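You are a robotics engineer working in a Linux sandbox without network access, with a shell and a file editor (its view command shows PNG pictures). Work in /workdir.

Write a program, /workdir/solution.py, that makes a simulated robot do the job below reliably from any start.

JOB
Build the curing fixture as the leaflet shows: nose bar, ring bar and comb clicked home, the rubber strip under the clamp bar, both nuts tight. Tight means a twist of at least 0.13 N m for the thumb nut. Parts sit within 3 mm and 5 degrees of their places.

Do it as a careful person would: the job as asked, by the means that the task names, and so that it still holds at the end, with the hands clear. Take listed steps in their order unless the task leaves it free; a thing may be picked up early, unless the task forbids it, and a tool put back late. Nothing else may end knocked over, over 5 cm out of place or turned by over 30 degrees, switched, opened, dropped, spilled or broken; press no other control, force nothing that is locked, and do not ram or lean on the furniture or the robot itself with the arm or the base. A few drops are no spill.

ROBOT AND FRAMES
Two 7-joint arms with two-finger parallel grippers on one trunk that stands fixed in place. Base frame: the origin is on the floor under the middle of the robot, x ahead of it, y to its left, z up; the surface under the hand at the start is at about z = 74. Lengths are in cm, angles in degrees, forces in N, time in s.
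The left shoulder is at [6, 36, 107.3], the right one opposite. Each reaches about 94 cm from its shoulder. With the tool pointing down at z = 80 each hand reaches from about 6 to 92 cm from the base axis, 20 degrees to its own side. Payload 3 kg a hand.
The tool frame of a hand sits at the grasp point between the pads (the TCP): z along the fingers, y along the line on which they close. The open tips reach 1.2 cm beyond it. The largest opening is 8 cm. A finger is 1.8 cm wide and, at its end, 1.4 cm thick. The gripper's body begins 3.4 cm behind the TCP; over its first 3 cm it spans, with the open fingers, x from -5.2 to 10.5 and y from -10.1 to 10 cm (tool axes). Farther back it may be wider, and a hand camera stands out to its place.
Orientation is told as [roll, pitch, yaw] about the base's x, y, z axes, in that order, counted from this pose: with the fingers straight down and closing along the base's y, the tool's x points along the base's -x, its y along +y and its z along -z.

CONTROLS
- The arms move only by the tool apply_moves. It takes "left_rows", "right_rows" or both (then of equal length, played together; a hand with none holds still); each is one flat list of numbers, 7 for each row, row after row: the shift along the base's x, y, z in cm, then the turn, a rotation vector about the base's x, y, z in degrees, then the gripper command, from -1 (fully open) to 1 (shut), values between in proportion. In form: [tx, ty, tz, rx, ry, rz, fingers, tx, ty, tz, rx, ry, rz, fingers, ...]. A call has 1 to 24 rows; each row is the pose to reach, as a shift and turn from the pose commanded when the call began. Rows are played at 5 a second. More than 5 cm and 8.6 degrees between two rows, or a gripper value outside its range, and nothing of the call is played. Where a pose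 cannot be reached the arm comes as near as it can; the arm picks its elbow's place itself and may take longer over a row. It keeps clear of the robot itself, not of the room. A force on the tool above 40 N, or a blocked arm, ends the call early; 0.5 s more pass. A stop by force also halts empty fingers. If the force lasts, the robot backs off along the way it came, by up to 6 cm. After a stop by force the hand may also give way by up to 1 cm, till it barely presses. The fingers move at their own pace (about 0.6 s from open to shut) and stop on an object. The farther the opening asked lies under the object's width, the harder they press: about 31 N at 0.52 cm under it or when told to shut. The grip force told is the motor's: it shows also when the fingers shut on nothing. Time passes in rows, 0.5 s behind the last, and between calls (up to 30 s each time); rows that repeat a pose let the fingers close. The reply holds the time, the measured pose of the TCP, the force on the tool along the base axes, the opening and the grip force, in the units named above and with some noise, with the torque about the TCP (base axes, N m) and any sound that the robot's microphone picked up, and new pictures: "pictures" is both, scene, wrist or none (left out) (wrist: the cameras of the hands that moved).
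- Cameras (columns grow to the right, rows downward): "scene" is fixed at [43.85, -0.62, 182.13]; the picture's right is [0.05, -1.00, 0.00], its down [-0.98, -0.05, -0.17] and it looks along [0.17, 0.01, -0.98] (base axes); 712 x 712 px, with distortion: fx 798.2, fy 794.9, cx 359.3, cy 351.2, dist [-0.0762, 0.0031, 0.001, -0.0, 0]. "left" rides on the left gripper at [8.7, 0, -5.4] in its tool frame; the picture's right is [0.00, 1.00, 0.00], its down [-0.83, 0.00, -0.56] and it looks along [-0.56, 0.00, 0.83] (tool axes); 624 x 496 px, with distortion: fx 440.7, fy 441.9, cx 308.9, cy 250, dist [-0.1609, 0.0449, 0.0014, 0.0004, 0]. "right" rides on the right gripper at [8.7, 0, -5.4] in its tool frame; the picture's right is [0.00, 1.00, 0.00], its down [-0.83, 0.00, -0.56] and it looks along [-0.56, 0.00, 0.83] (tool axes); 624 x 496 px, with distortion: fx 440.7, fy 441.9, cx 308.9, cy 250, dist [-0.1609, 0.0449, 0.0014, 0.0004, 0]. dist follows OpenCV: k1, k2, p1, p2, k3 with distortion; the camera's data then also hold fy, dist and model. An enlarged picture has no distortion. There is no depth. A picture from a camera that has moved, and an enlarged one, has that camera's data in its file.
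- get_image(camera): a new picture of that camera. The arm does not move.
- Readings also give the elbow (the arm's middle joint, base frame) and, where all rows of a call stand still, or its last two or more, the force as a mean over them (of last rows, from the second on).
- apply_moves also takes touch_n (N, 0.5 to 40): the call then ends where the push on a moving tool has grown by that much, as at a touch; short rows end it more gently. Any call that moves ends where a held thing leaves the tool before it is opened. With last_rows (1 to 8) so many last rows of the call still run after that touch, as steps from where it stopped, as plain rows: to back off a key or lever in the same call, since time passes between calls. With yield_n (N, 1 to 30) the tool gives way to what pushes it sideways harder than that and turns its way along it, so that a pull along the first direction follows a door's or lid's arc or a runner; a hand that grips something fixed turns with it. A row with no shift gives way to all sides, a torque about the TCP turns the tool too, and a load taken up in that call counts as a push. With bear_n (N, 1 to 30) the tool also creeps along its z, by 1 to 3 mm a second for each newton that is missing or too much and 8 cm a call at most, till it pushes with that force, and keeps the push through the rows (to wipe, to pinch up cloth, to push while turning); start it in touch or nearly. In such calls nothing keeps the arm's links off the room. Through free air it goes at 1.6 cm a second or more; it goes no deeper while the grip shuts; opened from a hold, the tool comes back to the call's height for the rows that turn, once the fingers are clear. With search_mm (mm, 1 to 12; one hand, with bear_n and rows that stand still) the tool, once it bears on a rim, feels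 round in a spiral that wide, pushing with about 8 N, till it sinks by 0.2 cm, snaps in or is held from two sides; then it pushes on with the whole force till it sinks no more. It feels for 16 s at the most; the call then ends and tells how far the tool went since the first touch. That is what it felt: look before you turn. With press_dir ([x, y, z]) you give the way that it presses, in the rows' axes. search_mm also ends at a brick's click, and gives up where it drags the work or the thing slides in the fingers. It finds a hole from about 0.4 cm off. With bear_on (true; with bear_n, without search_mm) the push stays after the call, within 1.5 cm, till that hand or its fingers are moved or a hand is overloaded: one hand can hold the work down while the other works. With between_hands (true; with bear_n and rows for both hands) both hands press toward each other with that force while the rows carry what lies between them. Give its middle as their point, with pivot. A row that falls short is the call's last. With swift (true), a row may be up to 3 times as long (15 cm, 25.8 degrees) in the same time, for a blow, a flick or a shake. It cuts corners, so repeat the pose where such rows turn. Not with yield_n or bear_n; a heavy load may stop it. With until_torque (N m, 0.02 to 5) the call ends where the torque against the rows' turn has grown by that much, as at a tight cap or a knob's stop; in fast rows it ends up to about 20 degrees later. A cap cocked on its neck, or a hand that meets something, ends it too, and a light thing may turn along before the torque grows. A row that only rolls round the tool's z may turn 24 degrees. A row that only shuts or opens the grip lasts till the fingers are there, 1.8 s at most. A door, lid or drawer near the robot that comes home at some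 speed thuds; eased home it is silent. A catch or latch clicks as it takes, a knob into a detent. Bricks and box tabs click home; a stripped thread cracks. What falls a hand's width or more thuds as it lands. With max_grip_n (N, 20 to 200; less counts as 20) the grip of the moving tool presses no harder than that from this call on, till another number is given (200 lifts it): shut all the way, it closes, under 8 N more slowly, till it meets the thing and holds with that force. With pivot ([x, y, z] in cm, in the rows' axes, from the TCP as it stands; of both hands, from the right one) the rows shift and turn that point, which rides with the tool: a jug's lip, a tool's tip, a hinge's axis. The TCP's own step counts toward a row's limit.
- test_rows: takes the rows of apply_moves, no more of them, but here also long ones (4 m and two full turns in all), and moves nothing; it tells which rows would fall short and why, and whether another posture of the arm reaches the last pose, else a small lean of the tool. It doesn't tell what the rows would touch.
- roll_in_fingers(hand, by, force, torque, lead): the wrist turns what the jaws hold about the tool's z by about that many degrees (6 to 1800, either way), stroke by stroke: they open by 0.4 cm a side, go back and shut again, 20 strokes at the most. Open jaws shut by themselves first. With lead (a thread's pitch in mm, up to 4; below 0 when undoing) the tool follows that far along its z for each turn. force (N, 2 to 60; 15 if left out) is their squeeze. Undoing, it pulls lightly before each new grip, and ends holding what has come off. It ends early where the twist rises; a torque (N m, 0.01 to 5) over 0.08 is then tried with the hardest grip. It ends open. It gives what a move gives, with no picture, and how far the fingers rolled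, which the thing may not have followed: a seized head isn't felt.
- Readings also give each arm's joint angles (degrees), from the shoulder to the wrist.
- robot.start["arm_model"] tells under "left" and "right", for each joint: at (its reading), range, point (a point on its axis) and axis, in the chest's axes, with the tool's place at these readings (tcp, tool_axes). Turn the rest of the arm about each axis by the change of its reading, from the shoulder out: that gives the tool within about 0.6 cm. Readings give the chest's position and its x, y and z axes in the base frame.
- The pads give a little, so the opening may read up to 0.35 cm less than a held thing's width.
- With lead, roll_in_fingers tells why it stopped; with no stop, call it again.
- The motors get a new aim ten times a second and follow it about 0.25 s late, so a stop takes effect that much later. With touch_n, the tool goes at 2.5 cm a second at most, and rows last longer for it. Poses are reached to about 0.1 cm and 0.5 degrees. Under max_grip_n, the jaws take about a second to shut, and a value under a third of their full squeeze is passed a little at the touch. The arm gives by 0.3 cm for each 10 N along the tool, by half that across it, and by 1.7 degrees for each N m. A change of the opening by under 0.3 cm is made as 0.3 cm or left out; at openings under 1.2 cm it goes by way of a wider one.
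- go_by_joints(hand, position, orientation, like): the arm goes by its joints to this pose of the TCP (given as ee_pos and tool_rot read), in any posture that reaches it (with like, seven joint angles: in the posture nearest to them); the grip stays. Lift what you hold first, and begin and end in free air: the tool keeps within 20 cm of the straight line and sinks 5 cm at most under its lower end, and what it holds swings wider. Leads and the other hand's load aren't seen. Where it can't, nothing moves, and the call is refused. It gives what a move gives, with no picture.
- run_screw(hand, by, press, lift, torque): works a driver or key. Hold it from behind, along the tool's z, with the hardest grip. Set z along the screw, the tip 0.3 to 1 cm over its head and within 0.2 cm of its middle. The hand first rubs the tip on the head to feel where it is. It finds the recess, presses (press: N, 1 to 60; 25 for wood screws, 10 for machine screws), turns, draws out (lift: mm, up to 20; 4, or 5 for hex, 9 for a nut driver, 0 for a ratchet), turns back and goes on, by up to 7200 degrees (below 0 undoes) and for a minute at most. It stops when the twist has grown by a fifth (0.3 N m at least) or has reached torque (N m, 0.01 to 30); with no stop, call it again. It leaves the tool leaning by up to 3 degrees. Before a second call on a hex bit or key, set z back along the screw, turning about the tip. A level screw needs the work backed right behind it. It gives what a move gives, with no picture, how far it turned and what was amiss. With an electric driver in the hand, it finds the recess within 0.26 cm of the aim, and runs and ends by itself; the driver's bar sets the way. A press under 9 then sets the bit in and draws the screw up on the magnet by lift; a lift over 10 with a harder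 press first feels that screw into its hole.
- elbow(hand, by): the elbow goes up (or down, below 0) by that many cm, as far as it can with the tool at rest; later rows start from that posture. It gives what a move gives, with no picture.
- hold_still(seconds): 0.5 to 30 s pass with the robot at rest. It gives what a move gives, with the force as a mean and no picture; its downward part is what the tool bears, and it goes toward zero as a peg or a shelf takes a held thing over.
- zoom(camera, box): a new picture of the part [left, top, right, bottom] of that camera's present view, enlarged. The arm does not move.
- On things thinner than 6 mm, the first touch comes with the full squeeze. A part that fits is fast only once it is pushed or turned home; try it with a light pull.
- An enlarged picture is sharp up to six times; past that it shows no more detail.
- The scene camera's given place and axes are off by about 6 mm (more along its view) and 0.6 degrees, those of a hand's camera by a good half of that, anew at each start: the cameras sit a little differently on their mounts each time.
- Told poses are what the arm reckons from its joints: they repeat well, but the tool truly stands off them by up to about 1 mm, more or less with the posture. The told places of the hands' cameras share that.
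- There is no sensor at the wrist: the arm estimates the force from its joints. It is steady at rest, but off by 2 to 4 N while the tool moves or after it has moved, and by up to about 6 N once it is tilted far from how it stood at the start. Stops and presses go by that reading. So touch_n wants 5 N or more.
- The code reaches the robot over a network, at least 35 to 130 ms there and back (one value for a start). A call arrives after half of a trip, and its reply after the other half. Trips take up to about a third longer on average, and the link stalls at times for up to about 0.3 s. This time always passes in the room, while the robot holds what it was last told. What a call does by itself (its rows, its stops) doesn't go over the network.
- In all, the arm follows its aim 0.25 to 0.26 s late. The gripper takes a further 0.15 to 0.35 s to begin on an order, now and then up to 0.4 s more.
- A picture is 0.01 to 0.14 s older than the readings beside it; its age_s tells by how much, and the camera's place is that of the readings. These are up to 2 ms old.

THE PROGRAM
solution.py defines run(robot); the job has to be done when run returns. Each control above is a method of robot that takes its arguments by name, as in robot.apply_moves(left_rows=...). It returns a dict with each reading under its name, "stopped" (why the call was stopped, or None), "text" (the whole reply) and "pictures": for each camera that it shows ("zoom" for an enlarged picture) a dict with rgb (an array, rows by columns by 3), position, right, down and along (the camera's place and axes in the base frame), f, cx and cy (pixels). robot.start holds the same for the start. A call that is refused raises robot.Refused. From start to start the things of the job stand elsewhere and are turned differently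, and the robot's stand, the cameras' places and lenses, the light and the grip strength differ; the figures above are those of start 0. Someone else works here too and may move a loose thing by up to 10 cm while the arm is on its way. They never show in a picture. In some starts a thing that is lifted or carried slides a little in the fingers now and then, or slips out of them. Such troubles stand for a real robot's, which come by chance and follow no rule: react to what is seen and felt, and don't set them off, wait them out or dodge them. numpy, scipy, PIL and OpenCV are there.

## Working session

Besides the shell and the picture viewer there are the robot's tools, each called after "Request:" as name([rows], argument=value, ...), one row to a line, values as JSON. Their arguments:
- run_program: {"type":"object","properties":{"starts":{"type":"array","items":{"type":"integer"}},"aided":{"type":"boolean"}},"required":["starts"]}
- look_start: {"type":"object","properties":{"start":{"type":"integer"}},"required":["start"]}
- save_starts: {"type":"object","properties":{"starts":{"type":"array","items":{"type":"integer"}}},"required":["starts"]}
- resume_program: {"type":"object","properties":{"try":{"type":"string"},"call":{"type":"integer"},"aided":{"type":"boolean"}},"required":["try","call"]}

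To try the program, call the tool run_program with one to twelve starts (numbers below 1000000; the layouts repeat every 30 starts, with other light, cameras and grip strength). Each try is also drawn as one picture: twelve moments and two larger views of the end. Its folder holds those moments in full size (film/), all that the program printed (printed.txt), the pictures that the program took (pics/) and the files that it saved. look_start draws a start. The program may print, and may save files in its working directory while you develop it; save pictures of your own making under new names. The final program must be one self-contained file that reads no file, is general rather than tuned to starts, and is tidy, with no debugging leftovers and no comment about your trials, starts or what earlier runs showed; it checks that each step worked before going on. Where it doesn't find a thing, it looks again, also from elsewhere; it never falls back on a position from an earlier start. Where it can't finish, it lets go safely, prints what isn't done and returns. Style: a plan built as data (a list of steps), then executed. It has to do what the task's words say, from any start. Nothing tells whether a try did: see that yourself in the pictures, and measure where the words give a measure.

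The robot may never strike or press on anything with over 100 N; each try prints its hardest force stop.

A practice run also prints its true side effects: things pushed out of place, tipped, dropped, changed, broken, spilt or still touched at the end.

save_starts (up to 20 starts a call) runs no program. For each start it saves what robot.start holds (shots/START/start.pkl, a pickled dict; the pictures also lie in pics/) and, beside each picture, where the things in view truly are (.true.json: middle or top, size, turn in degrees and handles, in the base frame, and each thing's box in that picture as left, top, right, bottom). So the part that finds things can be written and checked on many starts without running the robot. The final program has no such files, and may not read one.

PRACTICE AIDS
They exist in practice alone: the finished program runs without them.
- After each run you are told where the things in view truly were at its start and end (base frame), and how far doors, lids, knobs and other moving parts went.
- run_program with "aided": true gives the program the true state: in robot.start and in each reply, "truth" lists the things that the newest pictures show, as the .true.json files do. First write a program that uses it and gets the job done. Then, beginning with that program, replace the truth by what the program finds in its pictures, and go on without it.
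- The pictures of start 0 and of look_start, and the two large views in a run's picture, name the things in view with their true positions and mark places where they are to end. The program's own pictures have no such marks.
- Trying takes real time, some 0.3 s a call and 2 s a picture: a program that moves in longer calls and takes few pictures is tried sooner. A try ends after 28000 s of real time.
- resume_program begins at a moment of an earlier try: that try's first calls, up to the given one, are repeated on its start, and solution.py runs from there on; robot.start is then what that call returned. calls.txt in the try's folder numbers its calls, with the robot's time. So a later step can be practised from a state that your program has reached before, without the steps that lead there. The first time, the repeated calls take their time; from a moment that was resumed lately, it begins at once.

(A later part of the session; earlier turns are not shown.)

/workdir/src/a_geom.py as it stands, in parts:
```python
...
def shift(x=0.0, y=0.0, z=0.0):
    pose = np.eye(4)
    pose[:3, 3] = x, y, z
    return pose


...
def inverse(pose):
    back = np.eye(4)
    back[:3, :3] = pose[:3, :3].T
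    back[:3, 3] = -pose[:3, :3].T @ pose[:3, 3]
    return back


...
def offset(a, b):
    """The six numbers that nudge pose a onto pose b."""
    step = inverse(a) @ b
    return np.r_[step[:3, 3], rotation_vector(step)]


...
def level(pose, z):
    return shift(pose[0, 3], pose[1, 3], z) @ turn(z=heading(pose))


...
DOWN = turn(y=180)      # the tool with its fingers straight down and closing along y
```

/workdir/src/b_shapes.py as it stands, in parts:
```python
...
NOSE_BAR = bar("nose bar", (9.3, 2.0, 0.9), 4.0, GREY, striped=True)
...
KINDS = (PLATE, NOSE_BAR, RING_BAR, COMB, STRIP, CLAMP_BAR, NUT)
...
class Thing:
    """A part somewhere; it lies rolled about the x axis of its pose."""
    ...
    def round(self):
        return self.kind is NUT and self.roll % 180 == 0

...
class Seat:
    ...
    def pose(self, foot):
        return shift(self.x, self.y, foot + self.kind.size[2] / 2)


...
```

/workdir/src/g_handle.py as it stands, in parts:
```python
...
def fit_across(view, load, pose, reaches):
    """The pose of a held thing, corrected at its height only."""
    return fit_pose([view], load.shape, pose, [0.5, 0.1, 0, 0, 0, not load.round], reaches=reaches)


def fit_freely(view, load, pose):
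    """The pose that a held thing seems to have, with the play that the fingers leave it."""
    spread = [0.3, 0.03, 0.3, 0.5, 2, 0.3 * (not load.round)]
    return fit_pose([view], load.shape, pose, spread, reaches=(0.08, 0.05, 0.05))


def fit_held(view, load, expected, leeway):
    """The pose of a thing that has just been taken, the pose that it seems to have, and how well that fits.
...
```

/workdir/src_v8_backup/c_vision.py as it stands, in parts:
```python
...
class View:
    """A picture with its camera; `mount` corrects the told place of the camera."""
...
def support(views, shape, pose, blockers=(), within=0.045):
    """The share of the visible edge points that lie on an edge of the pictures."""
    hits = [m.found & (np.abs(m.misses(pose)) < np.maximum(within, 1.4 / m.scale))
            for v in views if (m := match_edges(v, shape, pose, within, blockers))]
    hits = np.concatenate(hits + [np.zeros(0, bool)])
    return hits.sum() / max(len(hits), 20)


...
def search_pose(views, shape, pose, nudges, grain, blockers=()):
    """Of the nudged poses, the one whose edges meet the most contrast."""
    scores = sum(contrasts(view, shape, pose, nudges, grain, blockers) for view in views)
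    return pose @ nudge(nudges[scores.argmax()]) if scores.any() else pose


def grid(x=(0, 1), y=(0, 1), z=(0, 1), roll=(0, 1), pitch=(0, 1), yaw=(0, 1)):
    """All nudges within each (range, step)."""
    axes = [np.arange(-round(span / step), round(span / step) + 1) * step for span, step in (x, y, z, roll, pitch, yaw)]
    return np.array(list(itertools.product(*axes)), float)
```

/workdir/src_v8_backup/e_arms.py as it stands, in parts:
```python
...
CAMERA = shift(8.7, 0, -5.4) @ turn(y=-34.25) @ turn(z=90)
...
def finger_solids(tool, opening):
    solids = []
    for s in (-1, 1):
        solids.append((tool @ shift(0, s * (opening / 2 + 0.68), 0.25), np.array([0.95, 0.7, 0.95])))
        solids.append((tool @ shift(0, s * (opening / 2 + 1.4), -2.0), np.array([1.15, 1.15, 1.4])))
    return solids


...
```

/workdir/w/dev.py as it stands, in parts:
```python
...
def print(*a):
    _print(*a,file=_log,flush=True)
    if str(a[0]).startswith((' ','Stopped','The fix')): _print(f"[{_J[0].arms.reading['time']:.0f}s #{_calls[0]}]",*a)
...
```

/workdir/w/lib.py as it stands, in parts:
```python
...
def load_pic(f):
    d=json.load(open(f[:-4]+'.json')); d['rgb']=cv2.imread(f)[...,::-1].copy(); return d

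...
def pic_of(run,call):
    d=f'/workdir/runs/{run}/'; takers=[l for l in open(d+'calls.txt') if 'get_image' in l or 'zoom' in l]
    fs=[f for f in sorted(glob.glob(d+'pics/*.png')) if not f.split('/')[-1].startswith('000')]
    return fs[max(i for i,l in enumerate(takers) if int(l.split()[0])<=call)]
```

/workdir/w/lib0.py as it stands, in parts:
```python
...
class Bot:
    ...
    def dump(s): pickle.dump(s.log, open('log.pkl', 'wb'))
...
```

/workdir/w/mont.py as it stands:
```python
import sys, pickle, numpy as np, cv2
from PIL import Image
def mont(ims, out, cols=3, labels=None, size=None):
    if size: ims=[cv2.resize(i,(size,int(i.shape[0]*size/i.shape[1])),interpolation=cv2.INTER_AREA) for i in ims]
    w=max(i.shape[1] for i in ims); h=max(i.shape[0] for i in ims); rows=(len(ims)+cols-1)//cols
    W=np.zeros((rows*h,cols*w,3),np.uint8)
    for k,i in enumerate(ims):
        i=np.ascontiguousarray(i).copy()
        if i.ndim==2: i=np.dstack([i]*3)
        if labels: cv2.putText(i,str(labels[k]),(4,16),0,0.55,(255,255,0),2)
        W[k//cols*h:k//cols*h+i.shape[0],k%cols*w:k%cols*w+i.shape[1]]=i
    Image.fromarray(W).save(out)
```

```bash
cd /workdir; cat w/dev.py; cat w/build.sh; cat src/h_job.py; grep -n "GOOD_FIT" src/*.py
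```

```text
# ---- development only
import pickle, time as _time, traceback
np.set_printoptions(precision=2, suppress=True, linewidth=190)
def six(p): return np.r_[p[:3,3],rotation_vector(p)]
def xyh(p): return f"({p[0,3]:.2f},{p[1,3]:.2f},{p[2,3]:.2f} h{heading(p):.1f})"
def overlay(v,items,scale=1.0,within=0.045):
    im=cv2.resize(v.rgb,None,fx=scale,fy=scale,interpolation=cv2.INTER_CUBIC)
    for s,pose,bl in items:
        m=match_edges(v,s,pose,within,bl)
        if m:
            u=v.project(carry(pose,m.points)); ok=m.found&(np.abs(m.misses(pose))<np.maximum(within,1/m.scale))
            for a,o in zip(u,ok): cv2.circle(im,tuple(int(round(((k+.5)*scale-.5)*16)) for k in a),14,(0,255,255) if o else (255,0,0),-1,cv2.LINE_AA,4)
    return im
_odd={}; _n=[0]; _J=[None]; _calls=[0]
def save(tag,v,items):
    _n[0]+=1; cv2.imwrite(f'o{_n[0]:03d}_{tag}.jpg',overlay(v,items)[...,::-1]); return f'o{_n[0]:03d}'
_log=open('log.txt','w'); _print=print
def log(*a): _print(f"  [{_J[0].arms.reading['time']:.0f}s #{_calls[0]}]",*a,file=_log,flush=True)
def print(*a):
    _print(*a,file=_log,flush=True)
    if str(a[0]).startswith((' ','Stopped','The fix')): _print(f"[{_J[0].arms.reading['time']:.0f}s #{_calls[0]}]",*a)
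def wrapm(cls,name,after=None,before=None):
    f=getattr(cls,name)
    def g(self,*a,**k):
        c=before(self,*a,**k) if before else None
        r=None
        try:
            r=f(self,*a,**k); return r
        finally:
            if after: after(self,r,c,*a,**k)
    g.__name__=name; setattr(cls,name,g)
def _init(self,r,c,robot): _J[0]=self
wrapm(Workplace,'__init__',_init)
def _call(self,r,c,control,**k):
    _calls[0]+=1
    if r and 'leant' in r['text']: print(' LEANT',[l for l in r['text'].split('\n') if 'leant' in l])
    if r and 'left_elbow' in r:
        for h in HANDS:
            q=r[h+'_joint angles']
            if (abs(r[h+'_elbow'][1])>42 or max(abs(q[0]),abs(q[2]))>75 or abs(q[4])>140) and _odd.get(h)!=round(q[0]/5): _odd[h]=round(q[0]/5); log('POSTURE',h,q,r[h+'_elbow'],r[h+'_ee_pos'])
    if control=='go_by_joints': log('UNWOUND',k['hand'],r and r[k['hand']+'_joint angles'])
    if r and 'until_torque' not in k and (r.get('stopped') or r.get('heard') or 'bear_n' in k or control=='roll_in_fingers'):
        h=k.get('hand') or ('left' if 'left_rows' in k else 'right')
        log(control,h,{a:b for a,b in k.items() if not a.endswith('rows')},'pos',r.get(h+'_ee_pos'),'F',r.get(h+'_force'),'w',r.get(h+'_width'),r.get('fingers rolled') or '',r.get('heard') or '',(r.get('stopped') or '')[:90])
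wrapm(Arms,'call',_call)
_sc=[None]; _stripe=shows_stripes; _ff=fit_freely
def fit_freely(view,load,pose):
    r=_ff(view,load,pose); _sc[0]=round(float(_stripe(view,load.size,r)),3); return r
def _sight(self,r,c,view,thing,span,blockers=()):
    log('sight',thing.kind.name,thing.roll,f'{thing.score:.2f}',xyh(thing.pose),'moved',offset(c,thing.pose)[[0,1,5]],save(thing.kind.name.split()[0],view,[(thing.shape,thing.pose,blockers)]))
wrapm(Workplace,'sight',_sight,lambda s,view,thing,*a:thing.pose.copy())
def _note(self,r,c,thing): log('note',thing.kind.name,thing.roll,f'{thing.score:.2f}',xyh(thing.pose),thing.sure)
wrapm(Bench,'note',_note)
def _take(self,r,c,hand,thing,grip,leeway=0):
    l=self.arms.load[hand]
    if l: log('take',hand,l.kind.name,'w',self.arms.opening(hand),'pose',six(DOWN@l.pose),'seen-pose',l.in_view and offset(*l.in_view),l.sure,_sups[-4:],'roll',l.roll,'stripes',_sc[0])
wrapm(Handler,'take',_take)
def _sl(self,r,c,hand,view):
    l=self.arms.load[hand]; p=self.arms.pose(hand)@l.pose
    log('load',l.kind.name,l.sure,_sups[-2:],'corr',offset(c,l.pose),save('load',view,[(l.shape,p,())]))
wrapm(Handler,'sight_load',_sl,lambda s,hand,view:s.arms.load[hand].pose.copy())
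wrapm(Workplace,'calibrate',lambda s,r,c,hand:log('mount',hand,six(s.arms.mount[hand]),xyh(s.bench.plate.pose)))
wrapm(Handler,'approach',None,lambda s,thing,hand,tool,op:log('approach',thing.kind.name,'FALLEN'*thing.fallen,hand,six(inverse(thing.pose)@tool@DOWN),'open',round(op,2),round(swivel(hand,tool)),round(stretch(hand,tool),1)))
wrapm(Handler,'choose_push',lambda s,r,c,thing:print(' push',thing.kind.name,r and (r.thing.kind.name,r.way[:2],'TOP'*r.by_top,r.hand,xyh(r.thing.pose),xyh(r.end))))
wrapm(Workplace,'look_over',None,lambda s,x,y:log('look_over',round(x),round(y)))
_fv=fit_votes; _last=[None,None]; _ffn=fit_fallen
def fit_votes(*a):
    _last[0]=_fv(*a); return _last[0]
def fit_fallen(*a):
    _last[1]=_ffn(*a); return _last[1]
def _tr(self,r,c,views,kind,x,y):
    (rough,share),(exact,score)=_last; ims=[]; t=fallen(kind,exact,score)
    for v in views:
        im=overlay(v,[(kind.shape,exact,())]); u=v.project(corners(rough,np.divide(kind.size,2)))
        for i,j in itertools.combinations(range(8),2):
            if i^j in(1,2,4): cv2.line(im,tuple(np.int32(u[i])),tuple(np.int32(u[j])),(255,255,0),1,cv2.LINE_AA)
        m=np.int32(np.clip(u.mean(0),200,v.size-200)); ims.append(cv2.resize(im[max(0,m[1]-200):m[1]+200,max(0,m[0]-200):m[0]+200],(400,400)))
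    _n[0]+=1; cv2.imwrite(f't{_n[0]:03d}.jpg',np.hstack(ims)[...,::-1])
    pickle.dump(dict(views=[dict(v.__dict__,_smooth={}) for v in views],kind=kind.name,x=x,y=y,bench=c),open(f't{_n[0]:03d}.pkl','wb'))
    print(' trace',kind.name,f'{share:.2f} {score:.2f}',t.roll,xyh(inverse(self.plate.pose)@t.pose),'tilt',t.pose[2,:2],f't{_n[0]:03d}')
SEATS=[*CLICK_SEATS,STRIP_SEAT,CLAMP_SEAT,*NUT_SEATS]
def _pack(b): return dict(seen=np.packbits(b.seen),bare=np.packbits(b.bare),own=b.own_tint,things=[(t.kind.name,t.pose,t.roll,t.sure) for t in b.things()],mounted=[SEATS.index(s) for s in b.mounted])
wrapm(Bench,'trace',_tr,lambda s,*a:_pack(s))
wrapm(Handler,'choose_site',lambda s,r,c:r and log('site',xyh(r[0]),[p.kind.name for p in r[1]]))
wrapm(Handler,'put_down',None,lambda s,hand,tool:log('put_down',hand,s.arms.load[hand].kind.name,xyh(tool)))
wrapm(Job,'lower',lambda s,r,c,hand,goal,mouth:log('lowered to',offset(goal,s.arms.pose(hand))),lambda s,hand,goal,mouth:log('lower',hand,xyh(goal),'mouth',round(mouth,2)))
_tw=[None]
def _tw0(s,hand,start): _tw[0]=dict(hand=hand,rows=[],all=[])
def _flush():
    t=_tw[0]
    if t and len(t['rows'])>2:
        r=np.array(t['rows']); t['all'].append(r); log('stroke',t['hand'],'w',*np.int32(np.rint(100*r[:,0]-100)),'t',*np.int32(np.rint(100*r[:,1])),'g',r[:,2].mean().round(1),'yaw',(r[-1,3]-r[0,3]).round(1))
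    if t: t['rows']=[]
def _tw1(s,r,c,hand,start):
    _flush(); A=_tw[0]['all']; _tw[0]=None
    _print('NUT',len(A),file=_log)
    if len(A): pickle.dump(A,open(f'twist{_calls[0]:04d}.pkl','wb'))
wrapm(Job,'twist',_tw1,_tw0)
def _pl(s,r,c,hand,poses,**k):
    t=_tw[0]
    if t and hand==t['hand']:
        if s.asked[hand]==0: t['rows'].append((s.opening(hand),s.reading[hand+'_wrist_torque'][2],s.reading[hand+'_grasp_force'],s.reading[hand+'_tool_rot'][2]))
        else: _flush()
wrapm(Arms,'play',_pl)
wrapm(Arms,'bear_down',lambda s,r,c,hand,top,force:log('bear_down',hand,force,s.push(hand),offset(top,s.pose(hand))[:3],s.reading[hand+'_joint angles'],round(wrist_bend(hand,top))))
_sup=support; _sups=[]
def support(*a,**k):
    r=_sup(*a,**k); _sups.append(round(float(r),2)); return r
wrapm(Job,'sight_seat',lambda s,r,c,hand,seat:log('seat',seat.kind.name,'foot',r and r[1] and round(r[1],3),_sups[-1:]))
def _dump(self,r,c,action,arguments):
    a=self.arms
    pickle.dump(dict(_pack(self.bench),mount=a.mount,asked=a.asked,latched=a.latched,calls=_calls[0],aim=a.aim,site=self.site,pics={h:dict(a.robot.start['pictures'][h],rgb=np.zeros((496,624,1),bool)) for h in HANDS}),open(f'state{_calls[0]:04d}.pkl','wb'))
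    log('step ended',r or '')
wrapm(Job,'carry_out',_dump)
PLAN=[(n,getattr(Job,a.__name__),*r) for n,a,*r in PLAN]
#!/bin/bash
# usage: build.sh [extra files]
cd /workdir; cat src/*.py "$@" > solution.py; python3 -m py_compile solution.py && wc -l solution.py
# ---------------------------------------------------------------- the job

CLICK_FORCE = 33.0      # the most that a part is pressed with
HOLD_FORCE = 12.0       # with which the plate is held down
STROKE = 56             # of a twist, in degrees: more than from one corner of a nut's knurl to the next
KNURL_RISE = 0.05       # the knurl forces slipping fingers apart by more than this
ATTEMPTS = 12


class Job(Handler):
    """The steps of the leaflet."""

    def over_seat(self, seat, foot, grip, hands=HANDS):
        """The hand, and the tool's pose on the plate, for a part at this height over its seat."""
        plate = self.plate()
        if seat.kind is NUT:
            toward_middle = np.degrees(np.arctan2(seat.y, seat.x))
            yaws = [toward_middle + swing for swing in (0, -30, 30, -60, 60, -90, 90)]
        else:
            yaws = [0, 180]
        options = [(k / 4 * (seat.kind is NUT), hand, plate.pose @ seat.pose(foot) @ turn(z=yaw) @ grip)
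                   for hand in hands for k, yaw in enumerate(yaws)]
        _, hand, tool = min(options, key=lambda option: option[0] + strain(*option[1:]))
        return hand, inverse(plate.pose) @ tool

    def mount(self, seat):
        """Lays a part at its seat, as often as it takes till it is seen to sit there."""
        bench = self.bench
        for _ in range(6):
            if seat in bench.mounted:
                return
            place = self.plate().pose @ seat.pose(seat.laid)
            near = [part for part in bench.of_kind(seat.kind) if apart(part.pose, place) < 4 and not part.fallen]
            snapped_in = seat in CLICK_SEATS[:self.arms.latched]
            if near and not self.holder() and (snapped_in or self.sits(seat)):
                bench.remove(near[0])
                bench.mounted.append(seat)
            else:
                self.lay(seat)
        if seat not in bench.mounted:
            raise Trouble(f"the {seat.kind.name} does not sit at its place")

    def doubt(self, seat, why):
        """Counts a part as loose again: the next attempt looks at a nut anew, and lays any other part anew."""
        stuck = seat.kind is not NUT
        self.bench.mounted.remove(seat)
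        self.bench.note(Thing(seat.kind, self.plate().pose @ seat.pose(seat.laid), sure=stuck, fallen=stuck))
        raise Trouble(f"the {seat.kind.name} {why}")

    def lay(self, seat):
        """Lays a part onto its pins or studs, or into its pocket."""
        arms = self.arms
        hand = self.fetch(seat.kind)
        load = arms.load[hand]
        _, tool = self.over_seat(seat, seat.laid, inverse(load.pose), [hand])
        part, mouth = tool @ load.pose, seat.mouth - seat.laid
        self.travel(hand, self.plate().pose @ shift(z=mouth + 0.9) @ tool)
        for _ in range(2):
            view = arms.look(hand)
            self.sight_load(hand, view)
            goal = self.sight_plate(hand, view) @ part @ inverse(load.pose)
            arms.settle(hand, shift(z=mouth + 0.25) @ goal)
        self.lower(hand, goal, mouth)
        arms.rise(hand, 0.025 * max(0, arms.push(hand)) + seat.drop)
        self.bench.note(replace(arms.release(hand, 0.38), sure=False))
        arms.rise(hand, 3)

    def lower(self, hand, goal, mouth):
        """Lets the load sink to the goal under a light push, feeling for the way in if it sits on the rim."""
        arms, searched = self.arms, False
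        close, latched = min(0.25, mouth / 2), arms.latched
        for _ in range(6):
            before = arms.pose(hand)[2, 3] - goal[2, 3]
            arms.play(hand, [arms.aim[hand]] * int(5 + 4 * before), bear_n=10)
            left = arms.pose(hand)[2, 3] - goal[2, 3]
            if left > close and before - left < 0.1 and not searched and arms.latched <= latched:
                arms.play(hand, [arms.aim[hand]] * 3, bear_n=10, search_mm=3)
                left, searched = arms.pose(hand)[2, 3] - goal[2, 3], True
            if left < close or arms.latched > latched:
                return
        arms.load[hand].sure = False
        raise Trouble(f"the {arms.load[hand].kind.name} does not go in")

    def sight_seat(self, hand, seat):
        """Looks at a seat; gives the plate's pose and the height of its part's foot, or None if none sits there."""
        view, shape = self.arms.look(hand), seat.kind.shape
        plate = self.sight_plate(hand, view)
        expected = plate @ seat.pose((seat.foot + seat.laid) / 2)
        if seat.kind is NUT:
            start = search_pose([view], shape, expected, grid(z=(0.4, 0.04)), 0.05)
            spread = [0.01, 0.01, 0.3, 0.1, 0.1, 0]
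        else:
            start, spread = expected, [0.1, 0.1, 0.1, 0.5, 1, 1]
        pocket = PLATE.shape.placed_solids(plate, -0.03) if seat.kind is COMB else ()
        seen = fit_pose([view], shape, start, spread, pocket, (0.12, 0.08, 0.05))
        miss, foot = offset(expected, seen), (inverse(plate) @ seen)[2, 3] - seat.kind.size[2] / 2
        square = np.abs(miss[:2]).max() < 0.25 and np.abs(miss[3:]).max() < 3
        in_place = square and seat.foot - 0.2 < foot < seat.laid + 0.2
        alike = shows_colour(view, seat.kind, seen, self.bench.own_tint[hand])
        return plate, foot if in_place and alike and support([view], shape, seen, pocket) > 0.55 else None

    def sits(self, seat):
        """Whether a part is seen to sit at its seat, from above or else from aside."""
        lower_hand = min(HANDS, key=lambda hand: apart(self.arms.aim[hand], self.plate().pose))
        for swing in (0, 40):
            hand, tool = self.over_seat(seat, seat.laid, shift(z=6) @ turn(z=swing) @ DOWN, [lower_hand])
            self.arms.asked[hand] = 8.0
            self.travel(hand, self.plate().pose @ tool)
            if self.sight_seat(hand, seat)[1] is not None:
                return True
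        return False

    def click(self, seat):
        """Presses this part home, and the earlier ones again where a catch was heard to let go."""
        self.mount(seat)
        due = CLICK_SEATS[:CLICK_SEATS.index(seat) + 1]
        for each in due[min(self.arms.latched, len(due) - 1):] + due:
            if self.arms.latched < len(due):
                self.press(each)
        if self.arms.latched < len(due):
            self.doubt(seat, "has not clicked")

    def press(self, seat):
        """Presses on a part with the shut fingers till it is heard to snap in."""
        arms = self.arms
        hand, tool = self.over_seat(seat, seat.foot, shift(z=seat.kind.size[2] / 2) @ leaning(0))
        self.travel(hand, self.plate().pose @ shift(z=4) @ tool)
        top = self.sight_plate(hand, arms.look(hand)) @ tool
        arms.asked[hand] = 0.0
        arms.bear_down(hand, top, CLICK_FORCE)
        arms.rise(hand, 4)

    def run_down(self, seat):
        """Spins a nut down its stud till it nearly bears on the clamp bar."""
        arms = self.arms
        self.mount(seat)
        for _ in range(6):
            hand, tool = self.over_seat(seat, seat.foot, grip_pose(Thing(NUT, np.eye(4))))
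            arms.asked[hand] = 8.0
            self.travel(hand, self.plate().pose @ shift(z=4) @ tool)
            plate, foot = self.sight_seat(hand, seat)
            if foot is None:
                self.doubt(seat, "is not on its stud")
            if foot < seat.foot + 0.04:
                return
            tool = plate @ shift(z=foot - seat.foot) @ tool
            arms.asked[hand] = NUT.size[1] + 0.9
            arms.move(hand, shift(z=2) @ tool, step=0.7)
            arms.descend(hand, tool)
            arms.settle(hand, tool)
            turns = min((foot - seat.foot) / THREAD_PITCH, 5)
            reply = arms.spin(hand, by=360 * turns, force=15, torque=0.1, lead=10 * THREAD_PITCH)
            if foot - reply["fingers rolled"] / 360 * THREAD_PITCH < seat.foot + (0.1 if reply["stopped"] else 0.02):
                return
        raise Trouble("the thumb nut does not run down")

    def stance(self, seat):
        """The hand to twist a nut with, its pose on the plate, and that of the other hand on the nose bar."""
        plate, nut, options = self.plate().pose, seat.pose(seat.foot), []
        for x, lean in itertools.product((-3, 0, 3), (30, 22)):
            rest = shift(x, NOSE_SEAT.y, NOSE_SEAT.foot + NOSE_BAR.size[2])
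            yaw = np.degrees(np.arctan2(*(rest - nut)[1::-1, 3]))
            hand = "left" if (plate @ (nut - rest))[1, 3] > 0 else "right"
            grip, press = nut @ grip_pose(Thing(NUT, np.eye(4)), yaw), rest @ turn(z=yaw + 180) @ leaning(lean)
            cost = (30 - lean) / 4 - (plate @ rest)[0, 3] / 3 + self.effort(other(hand), plate @ press)
            options.append((cost, hand, grip, press))
        return min(options, key=lambda option: option[0])[1:]

    def tighten(self, seat):
        """One hand holds the plate down by the nose bar while the other twists the nut."""
        arms, plate = self.arms, self.plate()
        hand, grip, press = self.stance(seat)
        helper = other(hand)
        self.failed.append(plate.pose @ press)
        arms.asked[hand], arms.asked[helper] = 8.0, 0.0
        self.travel(hand, plate.pose @ shift(z=4) @ grip)
        self.travel(helper, plate.pose @ shift(z=4) @ press, alone=False)
        try:
            arms.bear_down(helper, self.sight_plate(hand, arms.look(hand)) @ press, 0.6 * HOLD_FORCE)
            arms.play(helper, [arms.aim[helper]] * 5, bear_n=HOLD_FORCE, bear_on=True, press_dir=[0, 0, -1])
            pose = self.sight_plate(hand, arms.look(hand))
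            arms.asked[hand] = NUT.size[1] + 0.9
            arms.move(hand, pose @ shift(z=2) @ grip, step=0.7)
            arms.descend(hand, pose @ grip)
            self.twist(hand, pose @ grip @ turn(z=-STROKE / 2))
            self.failed.pop()
        finally:
            arms.set_fingers(hand, NUT.size[1] + 0.9)
            arms.rise(hand, 5)
            arms.rise(helper, 5)
            self.park(helper)

    def twist(self, hand, start):
        """Stroke by stroke, till the hardest grip slips round the nut twice running.

        That grip holds well over the 0.13 N m that the job asks; the told torque is too rough to go by.
        """
        arms, withstood = self.arms, 0
        for _ in range(24):
            arms.settle(hand, start)
            if arms.push(other(hand)) < HOLD_FORCE / 2:
                raise Trouble("the plate is not held down")
            arms.grip(hand, NUT.size[1])
            openings = [arms.opening(hand)]
            for angle in range(8, STROKE + 1, 8):
                arms.move(hand, start @ turn(z=angle))
                openings.append(arms.opening(hand))
            slipped = np.max(openings - np.minimum.accumulate(openings)) > KNURL_RISE
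            withstood = withstood + 1 if slipped else 0
            if withstood == 2:
                return
            arms.set_fingers(hand, NUT.size[1] + 0.9)
        raise Trouble("the thumb nut does not get tight")

    def clear_hands(self):
        for hand in HANDS:
            self.park(hand)

    def recover(self):
        """Lets go of what is not meant to be held, lifts the hands and doubts the plate's place."""
        arms = self.arms
        while arms.dropped:
            lost = arms.dropped.pop()
            self.bench.note(replace(lost, pose=level(lost.pose, lost.resting_height), sure=False))
        for hand in HANDS:
            if not arms.load[hand] and arms.asked[hand] < arms.opening(hand) - 0.3:
                arms.set_fingers(hand, arms.opening(hand) + 0.6)
            arms.aim[hand] = arms.pose(hand)
            if arms.aim[hand][2, 3] < BENCH + 10:
                arms.rise(hand, 5)
        for hand in sorted(HANDS, key=lambda hand: arms.aim[hand][2, 2], reverse=True):
            self.park(hand)
        if self.bench.plate:
            self.bench.plate.sure = False

    def carry_out(self, action, arguments):
        """Tries a step till it has worked, and else gives its last trouble; a fit to nothing raises ValueError."""
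        trouble = None
        for _ in range(ATTEMPTS):
            try:
                if trouble:
                    self.recover()
                action(self, *arguments)
                return None
            except (Trouble, self.arms.robot.Refused, ValueError) as error:
                trouble = error
                print(f"  {trouble}")
        return trouble

    def leave_safely(self):
        self.recover()
        while hand := self.holder():
            self.put_down(hand, self.free_spot(hand, self.site[:2, 3]))
        self.clear_hands()


PLAN = [
    ("find the plate and the parts", Job.survey),
    ("stand the plate where both hands reach it", Job.place_plate),
    ("check the left camera against the plate", Job.calibrate, "left"),
    ("check the right camera against the plate", Job.calibrate, "right"),
    ("lay the nose bar on its pins", Job.mount, NOSE_SEAT),
    ("click the nose bar home", Job.click, NOSE_SEAT),
    ("lay the ring bar on its pins", Job.mount, RING_SEAT),
    ("click the ring bar home", Job.click, RING_SEAT),
    ("stand the comb in its pocket", Job.mount, COMB_SEAT),
    ("click the comb home", Job.click, COMB_SEAT),
    ("lay the rubber strip over the studs", Job.mount, STRIP_SEAT),
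    ("lay the clamp bar on the strip", Job.mount, CLAMP_SEAT),
    ("set the first nut on its stud", Job.mount, NUT_SEATS[0]),
    ("run the first nut down", Job.run_down, NUT_SEATS[0]),
    ("set the second nut on its stud", Job.mount, NUT_SEATS[1]),
    ("run the second nut down", Job.run_down, NUT_SEATS[1]),
    ("tighten the first nut", Job.tighten, NUT_SEATS[0]),
    ("tighten the second nut", Job.tighten, NUT_SEATS[1]),
    ("try the first nut again", Job.tighten, NUT_SEATS[0]),
    ("make sure that all catches still hold", Job.click, COMB_SEAT),
    ("take the hands clear", Job.clear_hands),
]


def run(robot):
    job = Job(robot)
    for number, (name, action, *arguments) in enumerate(PLAN):
        print(name)
        trouble = job.carry_out(action, arguments)
        if trouble:
            job.carry_out(Job.leave_safely, ())
            print(f"Stopped: {trouble}. Not done: " + "; ".join(step[0] for step in PLAN[number:]))
            return
    print("The fixture is built.")
src/f_place.py:8:GOOD_FIT = 0.5          # share of a shape's edges that a picture has to show
src/f_place.py:120:        thing.sure = thing.score > GOOD_FIT
src/f_place.py:154:            plate.sure = support([view], plate.shape, pose) > GOOD_FIT
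src/g_handle.py:242:        load.sure = score > GOOD_FIT
src/g_handle.py:257:        load.sure = max(stayed, slid) > GOOD_FIT
```

```bash
cd /workdir; cat src/f_place.py; ls -d runs/06[89]* runs/070* | head -50; head -40 runs/070_start371/log.txt | cut -c1-220
```

```text
# ---------------------------------------------------------------- getting about and looking

PARKED = {hand: shift(58, 37 * SIDE[hand], 104) @ DOWN for hand in HANDS}
WAITING = {hand: shift(50, 34 * SIDE[hand], 86) @ DOWN for hand in HANDS}   # with a load, which may slip
LOOKOUTS = ((50, 22), (78, 30), (78, 8), (50, 0), (50, -24), (78, -34), (78, -10))
MORE_LOOKOUTS = ((64, -14), (66, -36), (52, -36), (48, -12), (48, 12), (52, 38), (66, 38), (64, 14))
CLEARANCE = 1.6         # of a travelling hand over what it passes
GOOD_FIT = 0.5          # share of a shape's edges that a picture has to show


class Workplace:
    """Moves the hands over the bench and keeps track of what lies on it."""

    def __init__(self, robot):
        self.arms = Arms(robot)
        self.bench = Bench()
        self.calibrated = set()     # hands

    def route(self, hand, goal):
        """Poses from over the hand to over the goal that clear all things; round the leaflet if need be."""
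        arms = self.arms
        heights = widened(self.bench.heights(), 1.8)
        points = outline(max(arms.asked[hand], arms.opening(hand)), arms.load[hand])
        ends = [arms.aim[hand], goal]
        drawn_back = [shift(x=min(0, 54 - pose[0, 3])) @ pose for pose in ends]
        routes = []
        for detour, stops in ((0, ends), (3, [ends[0], *drawn_back, ends[1]])):
            poses = [pose for a, b in zip(stops, stops[1:]) for pose in sweep(hand, a, b)]
            floor = max(pose[2, 3] - headroom(heights, points, pose) for pose in poses) + CLEARANCE
            cost = max(floor, min(pose[2, 3] for pose in ends)) + detour
            routes.append((cost, [at_height(pose, max(pose[2, 3], floor)) for pose in poses]))
        return min(routes, key=lambda route: route[0])[1]

    def travel(self, hand, goal, alone=True):
        arms = self.arms
        if alone:
            self.park(other(hand))
        poses = self.route(hand, goal)
        for stage in (poses[:1], poses, [goal]):
            if len(stage) > 1 or difference(arms.aim[hand], stage[0])[0] > 0.05:
                arms.move(hand, *stage)
        arms.lift_elbow(hand)
        distance, angle = difference(arms.pose(hand), goal)
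        if distance > 1.0 or angle > 4:
            raise Trouble(f"the {hand} hand does not get where it was sent")

    def park(self, hand):
        load = self.arms.load[hand]
        spot = (WAITING if load else PARKED)[hand]
        if difference(self.arms.aim[hand], spot)[0] > 1.5:
            self.travel(hand, spot, alone=False)
            if not load:
                self.arms.unwind(hand)

    def look_over(self, x, y):
        """Studies the bench round this point from high up."""
        x, y = np.clip(x, 48, 80), np.clip(y, -36, 38)
        arms, hand = self.arms, self.arms.free_hand((x, y))
        if not arms.load[hand]:
            arms.asked[hand] = 8.0
        self.travel(hand, viewpoint((x, y, BENCH), 0, np.interp(x, (50, 78), (20, 5)), 44))
        self.bench.study(arms.look(hand, past_load=True), hand, lambda points: arms.look(hand, points, past_load=True))

    def open_posts(self, hand, tools):
        """Those of the tool's poses that the hand gets to at ease and clear of all things."""
        heights, points = widened(self.bench.heights(), 1.8), outline(8.0)
        return [tool for tool in tools if comfortable(hand, tool) and headroom(heights, points, tool) > CLEARANCE]

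    def trace(self, kind, x, y):
        """Looks at the things round this point from three sides, for a part that lies on or against others."""
        arms, point = self.arms, np.array([x, y, BENCH + 2])
        self.locate(PLATE)
        posts = {hand: self.open_posts(hand, [viewpoint(point, easy_yaw(hand, point) + swing, 0, 27)
                                              for swing in range(-120, 121, 20)]) for hand in HANDS}
        hand = max(HANDS, key=lambda hand: len(posts[hand]) + SIDE[hand] * y / 10)
        if len(posts[hand]) < 3:
            return
        if hand not in self.calibrated and self.posts_round_plate(hand):
            self.calibrate(hand)
        views, arms.asked[hand] = [], 8.0
        for k in (0, len(posts[hand]) // 2, -1):
            self.travel(hand, posts[hand][k])
            views.append(arms.look(hand, corners(shift(*point), np.array([11, 11, 2]))))
        self.bench.trace(views, kind, x, y)

    def survey(self):
        for place in LOOKOUTS:
            self.look_over(*place)
        for kind in KINDS:
            self.locate(kind)

    def searches(self, kind):
        """The ways to look for a thing, each (action, arguments): first where it was last, then all over."""
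        last = [thing.pose[:2, 3] for thing in self.bench.of_kind(kind) if not thing.sure]
        yield from ((self.look_over, place) for place in last)
        if last and kind is not PLATE:
            yield from ((self.trace, (kind, *place)) for place in last + [self.plate().pose[:2, 3]])
        yield from ((self.look_over, place) for place in MORE_LOOKOUTS + LOOKOUTS)
        if kind is not PLATE:
            yield from ((self.trace, (kind, *thing.pose[:2, 3])) for thing in self.bench.things()[::-1])

    def locate(self, kind):
        """All loose things of this kind."""
        bench, searches = self.bench, self.searches(kind)
        count = kind.count - sum(seat.kind is kind for seat in bench.mounted)
        while len(found := [thing for thing in bench.of_kind(kind) if thing.sure]) < count:
            action, arguments = next(searches, (None, ()))
            if not action:
                raise Trouble(f"the {kind.name} is nowhere to be seen")
            action(*arguments)
        bench.parts = [part for part in bench.parts if part.sure or part.kind is not kind]
        return found

    def plate(self):
        return self.locate(PLATE)[0]

    def sight(self, view, thing, span, blockers=()):
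        """Corrects the pose of a thing on the bench from a close view."""
        pose, thing.score = fit_resting(view, thing, span, blockers)
        thing.sure = thing.score > GOOD_FIT
        if not thing.sure:
            raise Trouble(f"the {thing.kind.name} is not where it was")
        thing.pose = pose

    def sight_plate(self, hand, view):
        """The plate's exact pose in a close view."""
        plate, blockers = self.bench.plate, self.arms.load_solids(hand)
        self.sight(view, plate, 0.75, blockers)
        for seat in plate.mounted:
            blockers += seat.kind.shape.placed_solids(plate.pose @ seat.pose(seat.foot), 0.04)
        exact = fit_pose([view], PLATE.shape, plate.pose, [1, 1, 0.05, 0.1, 0.1, 3], blockers, (0.12, 0.08, 0.05))
        plate.pose = level(exact, plate.resting_height)
        return exact

    def posts_round_plate(self, hand):
        """Poses of the tool that see the plate from all round, or none where the hand gets to too few."""
        middle, posts = self.plate().pose[:3, 3], []
        for swing, pitch, aside in ((85, 0, 0), (0, 20, 7), (0, 20, -7), (-85, 0, 0)):
            tools = [viewpoint(middle, easy_yaw(hand, middle) + swing * share, pitch, 23) @ shift(y=aside)
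                     for share in (1, 0.75, 0.5, 0.25)]
            posts += self.open_posts(hand, tools)[:1]
        return posts if len(posts) >= 3 else []

    def calibrate(self, hand):
        """Finds how the hand's camera truly sits, from views of the plate from all round."""
        arms, plate, posts = self.arms, self.plate(), self.posts_round_plate(hand)
        if not posts:
            raise Trouble(f"the {hand} hand does not get round the plate")
        views, seen = [], []
        for post in posts:
            self.travel(hand, post)
            view = arms.look(hand, corners(plate.pose, plate.size / 2 + 1.5))
            pose = fit_plate(view, plate, 2.1)
            plate.sure = support([view], plate.shape, pose) > GOOD_FIT
            if not plate.sure:
                raise Trouble("the plate is not where it was")
            views.append(view)
            seen.append(inverse(view.pose) @ pose)
        plate.pose, arms.mount[hand] = fit_mount(views, seen, plate)
        self.calibrated.add(hand)


runs/068_start347
runs/068_start348
runs/068_start349
runs/068_start350
runs/068_start351
runs/068_start352
runs/068_start353
runs/068_start354
runs/068_start355
runs/068_start356
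runs/068_start357
runs/068_start358
runs/069_start359
runs/069_start360
runs/069_start361
runs/069_start362
runs/069_start363
runs/069_start364
runs/069_start365
runs/069_start366
runs/069_start367
runs/069_start368
runs/069_start369
runs/069_start370
runs/070_start371
runs/070_start372
runs/070_start373
runs/070_start374
runs/070_start375
runs/070_start376
runs/070_start377
runs/070_start378
runs/070_start379
runs/070_start380
runs/070_start381
runs/070_start382
find the plate and the parts
  [0s #0] look_over 50 22
  [4s #4] note ring bar 0 0.97 (54.71,11.53,74.45 h137.1) True
  [4s #4] look_over 78 30
  [7s #7] look_over 78 8
  [11s #10] note rubber strip 0 0.95 (61.53,5.25,74.40 h176.7) True
  [11s #11] note clamp bar 0 0.95 (63.32,-8.71,74.40 h61.9) True
  [11s #12] note thumb nut 0 0.74 (73.85,-20.24,74.70 h90.0) True
  [11s #12] look_over 50 0
  [19s #16] note plate 0 0.85 (49.11,-18.09,76.70 h-98.7) True
  [19s #16] look_over 50 -24
  [26s #19] note comb 90 0.75 (50.33,-43.71,74.55 h53.0) True
  [26s #20] note thumb nut 0 0.78 (62.64,-19.62,74.70 h90.0) True
  [26s #20] look_over 78 -34
  [31s #23] note nose bar 0 0.96 (68.56,-36.07,74.45 h56.3) True
  [31s #23] look_over 78 -10
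  [36s #25] step ended 
stand the plate where both hands reach it
  [36s #25] site (46.00,-2.00,76.70 h0.0) []
  [36s #25] approach plate  right [  0.    -1.4    1.35   0.    -0.   180.  ] open 3.16 13 37.7
  [39s #27] sight plate 0 0.93 (48.88,-18.23,76.70 h-98.8) moved [ 0.17 -0.2  -0.1 ] o001
  [47s #34] take right plate w 1.69 pose [  0.01  -1.09  -1.38  -0.     0.   179.76] seen-pose [-0.02 -0.03 -0.02  0.22  0.16 -0.07] True [0.46, 0.38, 0.36, 0.68] roll 0 stripes 0.0
  [48s #35] put_down right plate (45.98,-0.91,78.08 h-179.8)
  [56s #38] note plate 0 0.00 (46.02,-2.09,76.70 h-179.8) True
  [57s #39] site (46.00,-2.00,76.70 h0.0) []
  [57s #39] step ended 
check the left camera against the plate
  [77s #49] mount left [-0.44 -0.17  0.53 -0.3  -0.41  0.53] (45.89,-2.31,76.70 h179.9)
  [77s #49] step ended 
check the right camera against the plate
  [103s #60] mount right [-0.38  0.04 -0.23  0.07  0.34 -0.03] (45.87,-2.34,76.70 h-179.4)
  [103s #60] step ended 
lay the nose bar on its pins
  [103s #60] approach nose bar  right [ 0.  0.  1. -0. -0. -0.] open 3.4 11 54.9
  [108s #62] sight nose bar 0 1.00 (68.65,-36.18,74.45 h56.3) moved [-0.04 -0.13  0.  ] o002
  [116s #69] take right nose bar w 1.92 pose [-0.02  0.12 -1.09  0.   -0.    0.17] seen-pose [-0.08 -0.02  0.09  0.04  0.48  0.09] True [1.0, 1.0, 1.0, 1.0] roll 0 stripes 1.0
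  [122s #74] load nose bar True [0.96, 0.96] corr [-0.07 -0.11  0.03 -0.05  0.03 -0.1 ] o003
  [122s #74] sight plate 0 0.98 (45.93,-2.30,76.70 h-179.5) moved [-0.06 -0.05 -0.03] o004
  [124s #78] load nose bar True [0.97, 0.97] corr [-0.02  0.04 -0.02  0.1   0.05  0.06] o005
  [124s #78] sight plate 0 0.98 (45.91,-2.29,76.70 h-179.4) moved [-0.02 -0.02  0.09] o006
```

```bash
cd /workdir/w; cat > t394b.py <<'E'
from lib import *
import re,collections
S=collections.defaultdict(list)
for f in sorted(glob.glob('/workdir/runs/0[56]*/log.txt')+glob.glob('/workdir/runs/070*/log.txt')):
    for l in open(f):
        m=re.search(r'#(\d+)\] take (\w+) (.*?) w .*(True|False) \[(.*?)\] roll (\S+)',l)
        if m and 'seen-pose [' in l: S[m[3],m[6]].append((max(map(float,m[5].split(','))),f.split('/')[-2],int(m[1])))
for k,v in S.items():
    v.sort(); print(k,len(v),[x[0] for x in v[:12]],v[len(v)//2][0],v[:2])
v=View(load_pic('/workdir/runs/071_start394/pics/083_right.png'),np.eye(4))
tool=v.pose@inverse(CAMERA); v.fingers=finger_solids(tool,1.92)
load=Thing(NOSE_BAR,np.eye(4)); exp=level(tool@DOWN,74.45)
for dx in (0,4,4.5,5,5.5):
    p,s,sc=fit_held(v,load,exp@shift(-dx),0); print(dx,offset(exp,p),offset(p,s),sc)
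E
OMP_NUM_THREADS=1 python3 t394b.py
```

```text
('plate', '0') 111 [0.43, 0.43, 0.46, 0.46, 0.46, 0.47, 0.48, 0.49, 0.5, 0.5, 0.5, 0.51] 0.67 [(0.43, '053_start269', 34), (0.43, '066_start335', 36)]
('nose bar', '0') 125 [0.54, 0.74, 0.86, 0.9, 0.94, 0.94, 0.94, 0.95, 0.95, 0.95, 0.95, 0.96] 1.0 [(0.54, '068_start356', 40), (0.74, '062_start326', 35)]
('ring bar', '0') 124 [0.25, 0.43, 0.53, 0.61, 0.73, 0.85, 0.85, 0.85, 0.86, 0.86, 0.86, 0.87] 0.95 [(0.25, '053_start260', 34), (0.43, '057_start313', 38)]
('comb', '-90') 61 [0.26, 0.35, 0.49, 0.69, 0.71, 0.74, 0.74, 0.78, 0.79, 0.79, 0.82, 0.82] 0.87 [(0.26, '066_start336', 33), (0.35, '062_start327', 37)]
('comb', '0') 100 [0.58, 0.59, 0.65, 0.68, 0.69, 0.69, 0.71, 0.76, 0.78, 0.78, 0.79, 0.79] 0.86 [(0.58, '053_start286', 169), (0.59, '053_start268', 159)]
('rubber strip', '0') 112 [0.43, 0.56, 0.69, 0.75, 0.8, 0.82, 0.86, 0.86, 0.89, 0.89, 0.92, 0.93] 0.98 [(0.43, '070_start373', 226), (0.56, '054_start303', 46)]
('clamp bar', '0') 123 [0.24, 0.62, 0.63, 0.88, 0.9, 0.93, 0.93, 0.94, 0.94, 0.94, 0.95, 0.95] 1.0 [(0.24, '054_start302', 47), (0.62, '053_start265', 32)]
('thumb nut', '0') 219 [0.42, 0.65, 0.71, 0.77, 0.78, 0.89, 0.89, 0.9, 0.9, 0.9, 0.9, 0.91] 0.94 [(0.42, '070_start377', 33), (0.65, '057_start317', 33)]
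('comb', '90') 56 [0.57, 0.69, 0.73, 0.76, 0.78, 0.79, 0.81, 0.82, 0.83, 0.83, 0.83, 0.84] 0.9 [(0.57, '054_start305', 173), (0.69, '069_start370', 34)]
('ring bar', '90') 10 [0.94, 0.96, 0.97, 0.97, 0.99, 0.99, 0.99, 1.0, 1.0, 1.0] 0.99 [(0.94, '070_start376', 126), (0.96, '062_start325', 142)]
('ring bar', '180') 5 [0.91, 0.99, 0.99, 0.99, 0.99] 0.99 [(0.91, '062_start333', 269), (0.99, '053_start266', 166)]
('rubber strip', '90') 1 [0.96] 0.96 [(0.96, '057_start319', 274)]
('nose bar', '180') 3 [0.85, 0.99, 1.0] 0.99 [(0.85, '062_start330', 74), (0.99, '066_start345', 72)]
0 [-0.06  0.03  0.    0.    0.   -0.01] [ 0.02  0.   -0.02 -0.03 -0.19 -0.04] 0.5934959349593496
4 [-3.96  0.03  0.    0.    0.   -0.16] [-0.01  0.   -0.01  0.01  0.37  0.05] 0.4263565891472868
4.5 [-4.56  0.03  0.    0.    0.   -0.16] [ 0.    0.   -0.   -0.    0.05  0.01] 0.45535714285714285
5 [-5.48  0.03  0.    0.    0.   -0.14] [ 0.01  0.   -0.   -0.01  0.12  0.01] 0.5481308411214952
5.5 [-5.48  0.03  0.    0.    0.   -0.14] [ 0.02  0.   -0.   -0.01  0.12  0.01] 0.5981308411214953
```

```bash
cd /workdir/w; cat > t394c.py <<'E'
from lib import *
import re,collections,sys
K={k.name:k for k in KINDS}
rows=[]
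def wide(view,load,expected):
    nudges=grid(x=(0.6,0.04),y=(0.28,0.04)); out=[]
    for along in (-4.8,-3.6,-2.4,-1.2,1.2,2.4,3.6,4.8):
        start=search_pose([view],load.shape,expected@shift(along),nudges,0.04)
        pose=fit_across(view,load,start,(0.08,0.05)); seen=fit_freely(view,load,pose)
        out.append((support([view],load.shape,seen),offset(expected,pose)[0]))
    return out
fs=sorted(glob.glob('/workdir/runs/06[689]*/log.txt')+glob.glob('/workdir/runs/070*/log.txt'))[int(sys.argv[1])::2]
for f in fs:
    d=os.path.dirname(f); run=d.split('/')[-1]
    states=sorted(glob.glob(d+'/state*.pkl'))
    for l in open(f):
        m=re.search(r'#(\d+)\] take (\w+) (.*?) w (\S+) pose \[(.*?)\].*(True|False) \[(.*?)\] roll (\S+)',l)
        if not(m and 'seen-pose [' in l) or m[3] in('plate','thumb nut'): continue
        call=int(m[1]); st=[s for s in states if int(s[-8:-4])<=call]
        mount=pickle.load(open(st[-1],'rb'))['mount'][m[2]] if st else np.eye(4)
        v=View(load_pic(pic_of(run,call)),mount); tool=v.told@inverse(CAMERA); v.fingers=finger_solids(tool,float(m[4]))
        x=np.array(m[5].split(),float); p=shift(*x[:3]); p[:3,:3]=Rotation.from_rotvec(x[3:],degrees=True).as_matrix()
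        pose=tool@inverse(DOWN)@p; load=Thing(K[m[3]],np.eye(4),int(m[8]))
        t=time.time(); own=fit_held(v,load,pose,0)[2]; t1=time.time(); w=wide(v,load,pose); t2=time.time()
        far=max(a for a in w if abs(a[1])>0.6)
        rows.append((m[3],int(m[8]),run,call,round(own,2),round(far[0],2),round(far[1],1),round(t1-t,2),round(t2-t1,2)))
pickle.dump(rows,open(f'wide{sys.argv[1]}.pkl','wb'))
E
export OMP_NUM_THREADS=1; (timeout 550 python3 t394c.py 0 & timeout 550 python3 t394c.py 1; wait); python3 - <<'E'
import pickle,collections,numpy as np
R=pickle.load(open('wide0.pkl','rb'))+pickle.load(open('wide1.pkl','rb'))
G=collections.defaultdict(list)
for r in R: G[r[:2]].append(r)
for k,v in G.items():
    v.sort(key=lambda r:r[4]-r[5]); print(k,len(v),'own',np.median([r[4] for r in v]),'far',np.median([r[5] for r in v]),max(r[5] for r in v),'t',np.mean([r[7] for r in v]).round(2),np.mean([r[8] for r in v]).round(2))
    for r in v[:3]: print('    ',r[2:7])
E
```

```text
('nose bar', 0) 58 own 1.0 far 0.88 0.94 t 0.2 0.4
     ('068_start354', 69, np.float64(0.76), np.float64(0.77), np.float64(4.2))
     ('068_start356', 40, np.float64(0.84), np.float64(0.84), np.float64(-4.4))
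     ('069_start363', 84, np.float64(0.97), np.float64(0.94), np.float64(4.2))
('ring bar', 0) 57 own 0.94 far 0.86 0.97 t 0.2 0.38
     ('066_start343', 40, np.float64(0.55), np.float64(0.79), np.float64(-5.2))
     ('069_start359', 111, np.float64(0.86), np.float64(0.95), np.float64(-4.8))
     ('070_start373', 39, np.float64(0.59), np.float64(0.64), np.float64(-4.2))
('comb', 90) 29 own 0.89 far 0.63 0.75 t 0.2 0.39
     ('069_start370', 34, np.float64(0.68), np.float64(0.71), np.float64(0.6))
     ('069_start370', 164, np.float64(0.69), np.float64(0.63), np.float64(4.4))
     ('070_start380', 198, np.float64(0.85), np.float64(0.75), np.float64(1.0))
('comb', 0) 48 own 0.835 far 0.78 0.95 t 0.21 0.41
     ('069_start362', 184, np.float64(0.78), np.float64(0.95), np.float64(5.0))
     ('068_start348', 203, np.float64(0.85), np.float64(0.95), np.float64(4.4))
     ('068_start353', 154, np.float64(0.81), np.float64(0.9), np.float64(-5.0))
('rubber strip', 0) 57 own 0.98 far 0.53 0.97 t 0.19 0.38
     ('070_start373', 226, np.float64(0.39), np.float64(0.97), np.float64(-1.3))
     ('066_start341', 230, np.float64(0.92), np.float64(0.75), np.float64(-5.0))
     ('068_start354', 220, np.float64(0.95), np.float64(0.75), np.float64(-4.7))
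('clamp bar', 0) 62 own 1.0 far 0.59 0.75 t 0.19 0.38
     ('069_start367', 36, np.float64(0.65), np.float64(0.5), np.float64(0.6))
     ('068_start354', 250, np.float64(0.98), np.float64(0.75), np.float64(1.2))
     ('069_start359', 252, np.float64(0.99), np.float64(0.71), np.float64(0.6))
('comb', -90) 29 own 0.85 far 0.65 0.79 t 0.2 0.39
     ('068_start355', 189, np.float64(0.85), np.float64(0.79), np.float64(-1.1))
     ('069_start366', 32, np.float64(0.65), np.float64(0.58), np.float64(3.5))
     ('068_start347', 197, np.float64(0.75), np.float64(0.67), np.float64(-3.8))
('nose bar', 180) 1 own 1.0 far 0.78 0.78 t 0.16 0.3
     ('066_start345', 72, np.float64(1.0), np.float64(0.78), np.float64(3.0))
('ring bar', 90) 3 own 0.96 far 0.73 0.73 t 0.22 0.32
     ('069_start369', 142, np.float64(0.96), np.float64(0.73), np.float64(-0.8))
     ('070_start376', 163, np.float64(1.0), np.float64(0.73), np.float64(-1.0))
     ('070_start376', 126, np.float64(0.85), np.float64(0.53), np.float64(-0.9))
('ring bar', 180) 1 own 0.96 far 0.64 0.64 t 0.2 0.37
     ('070_start376', 143, np.float64(0.96), np.float64(0.64), np.float64(-5.5))
```

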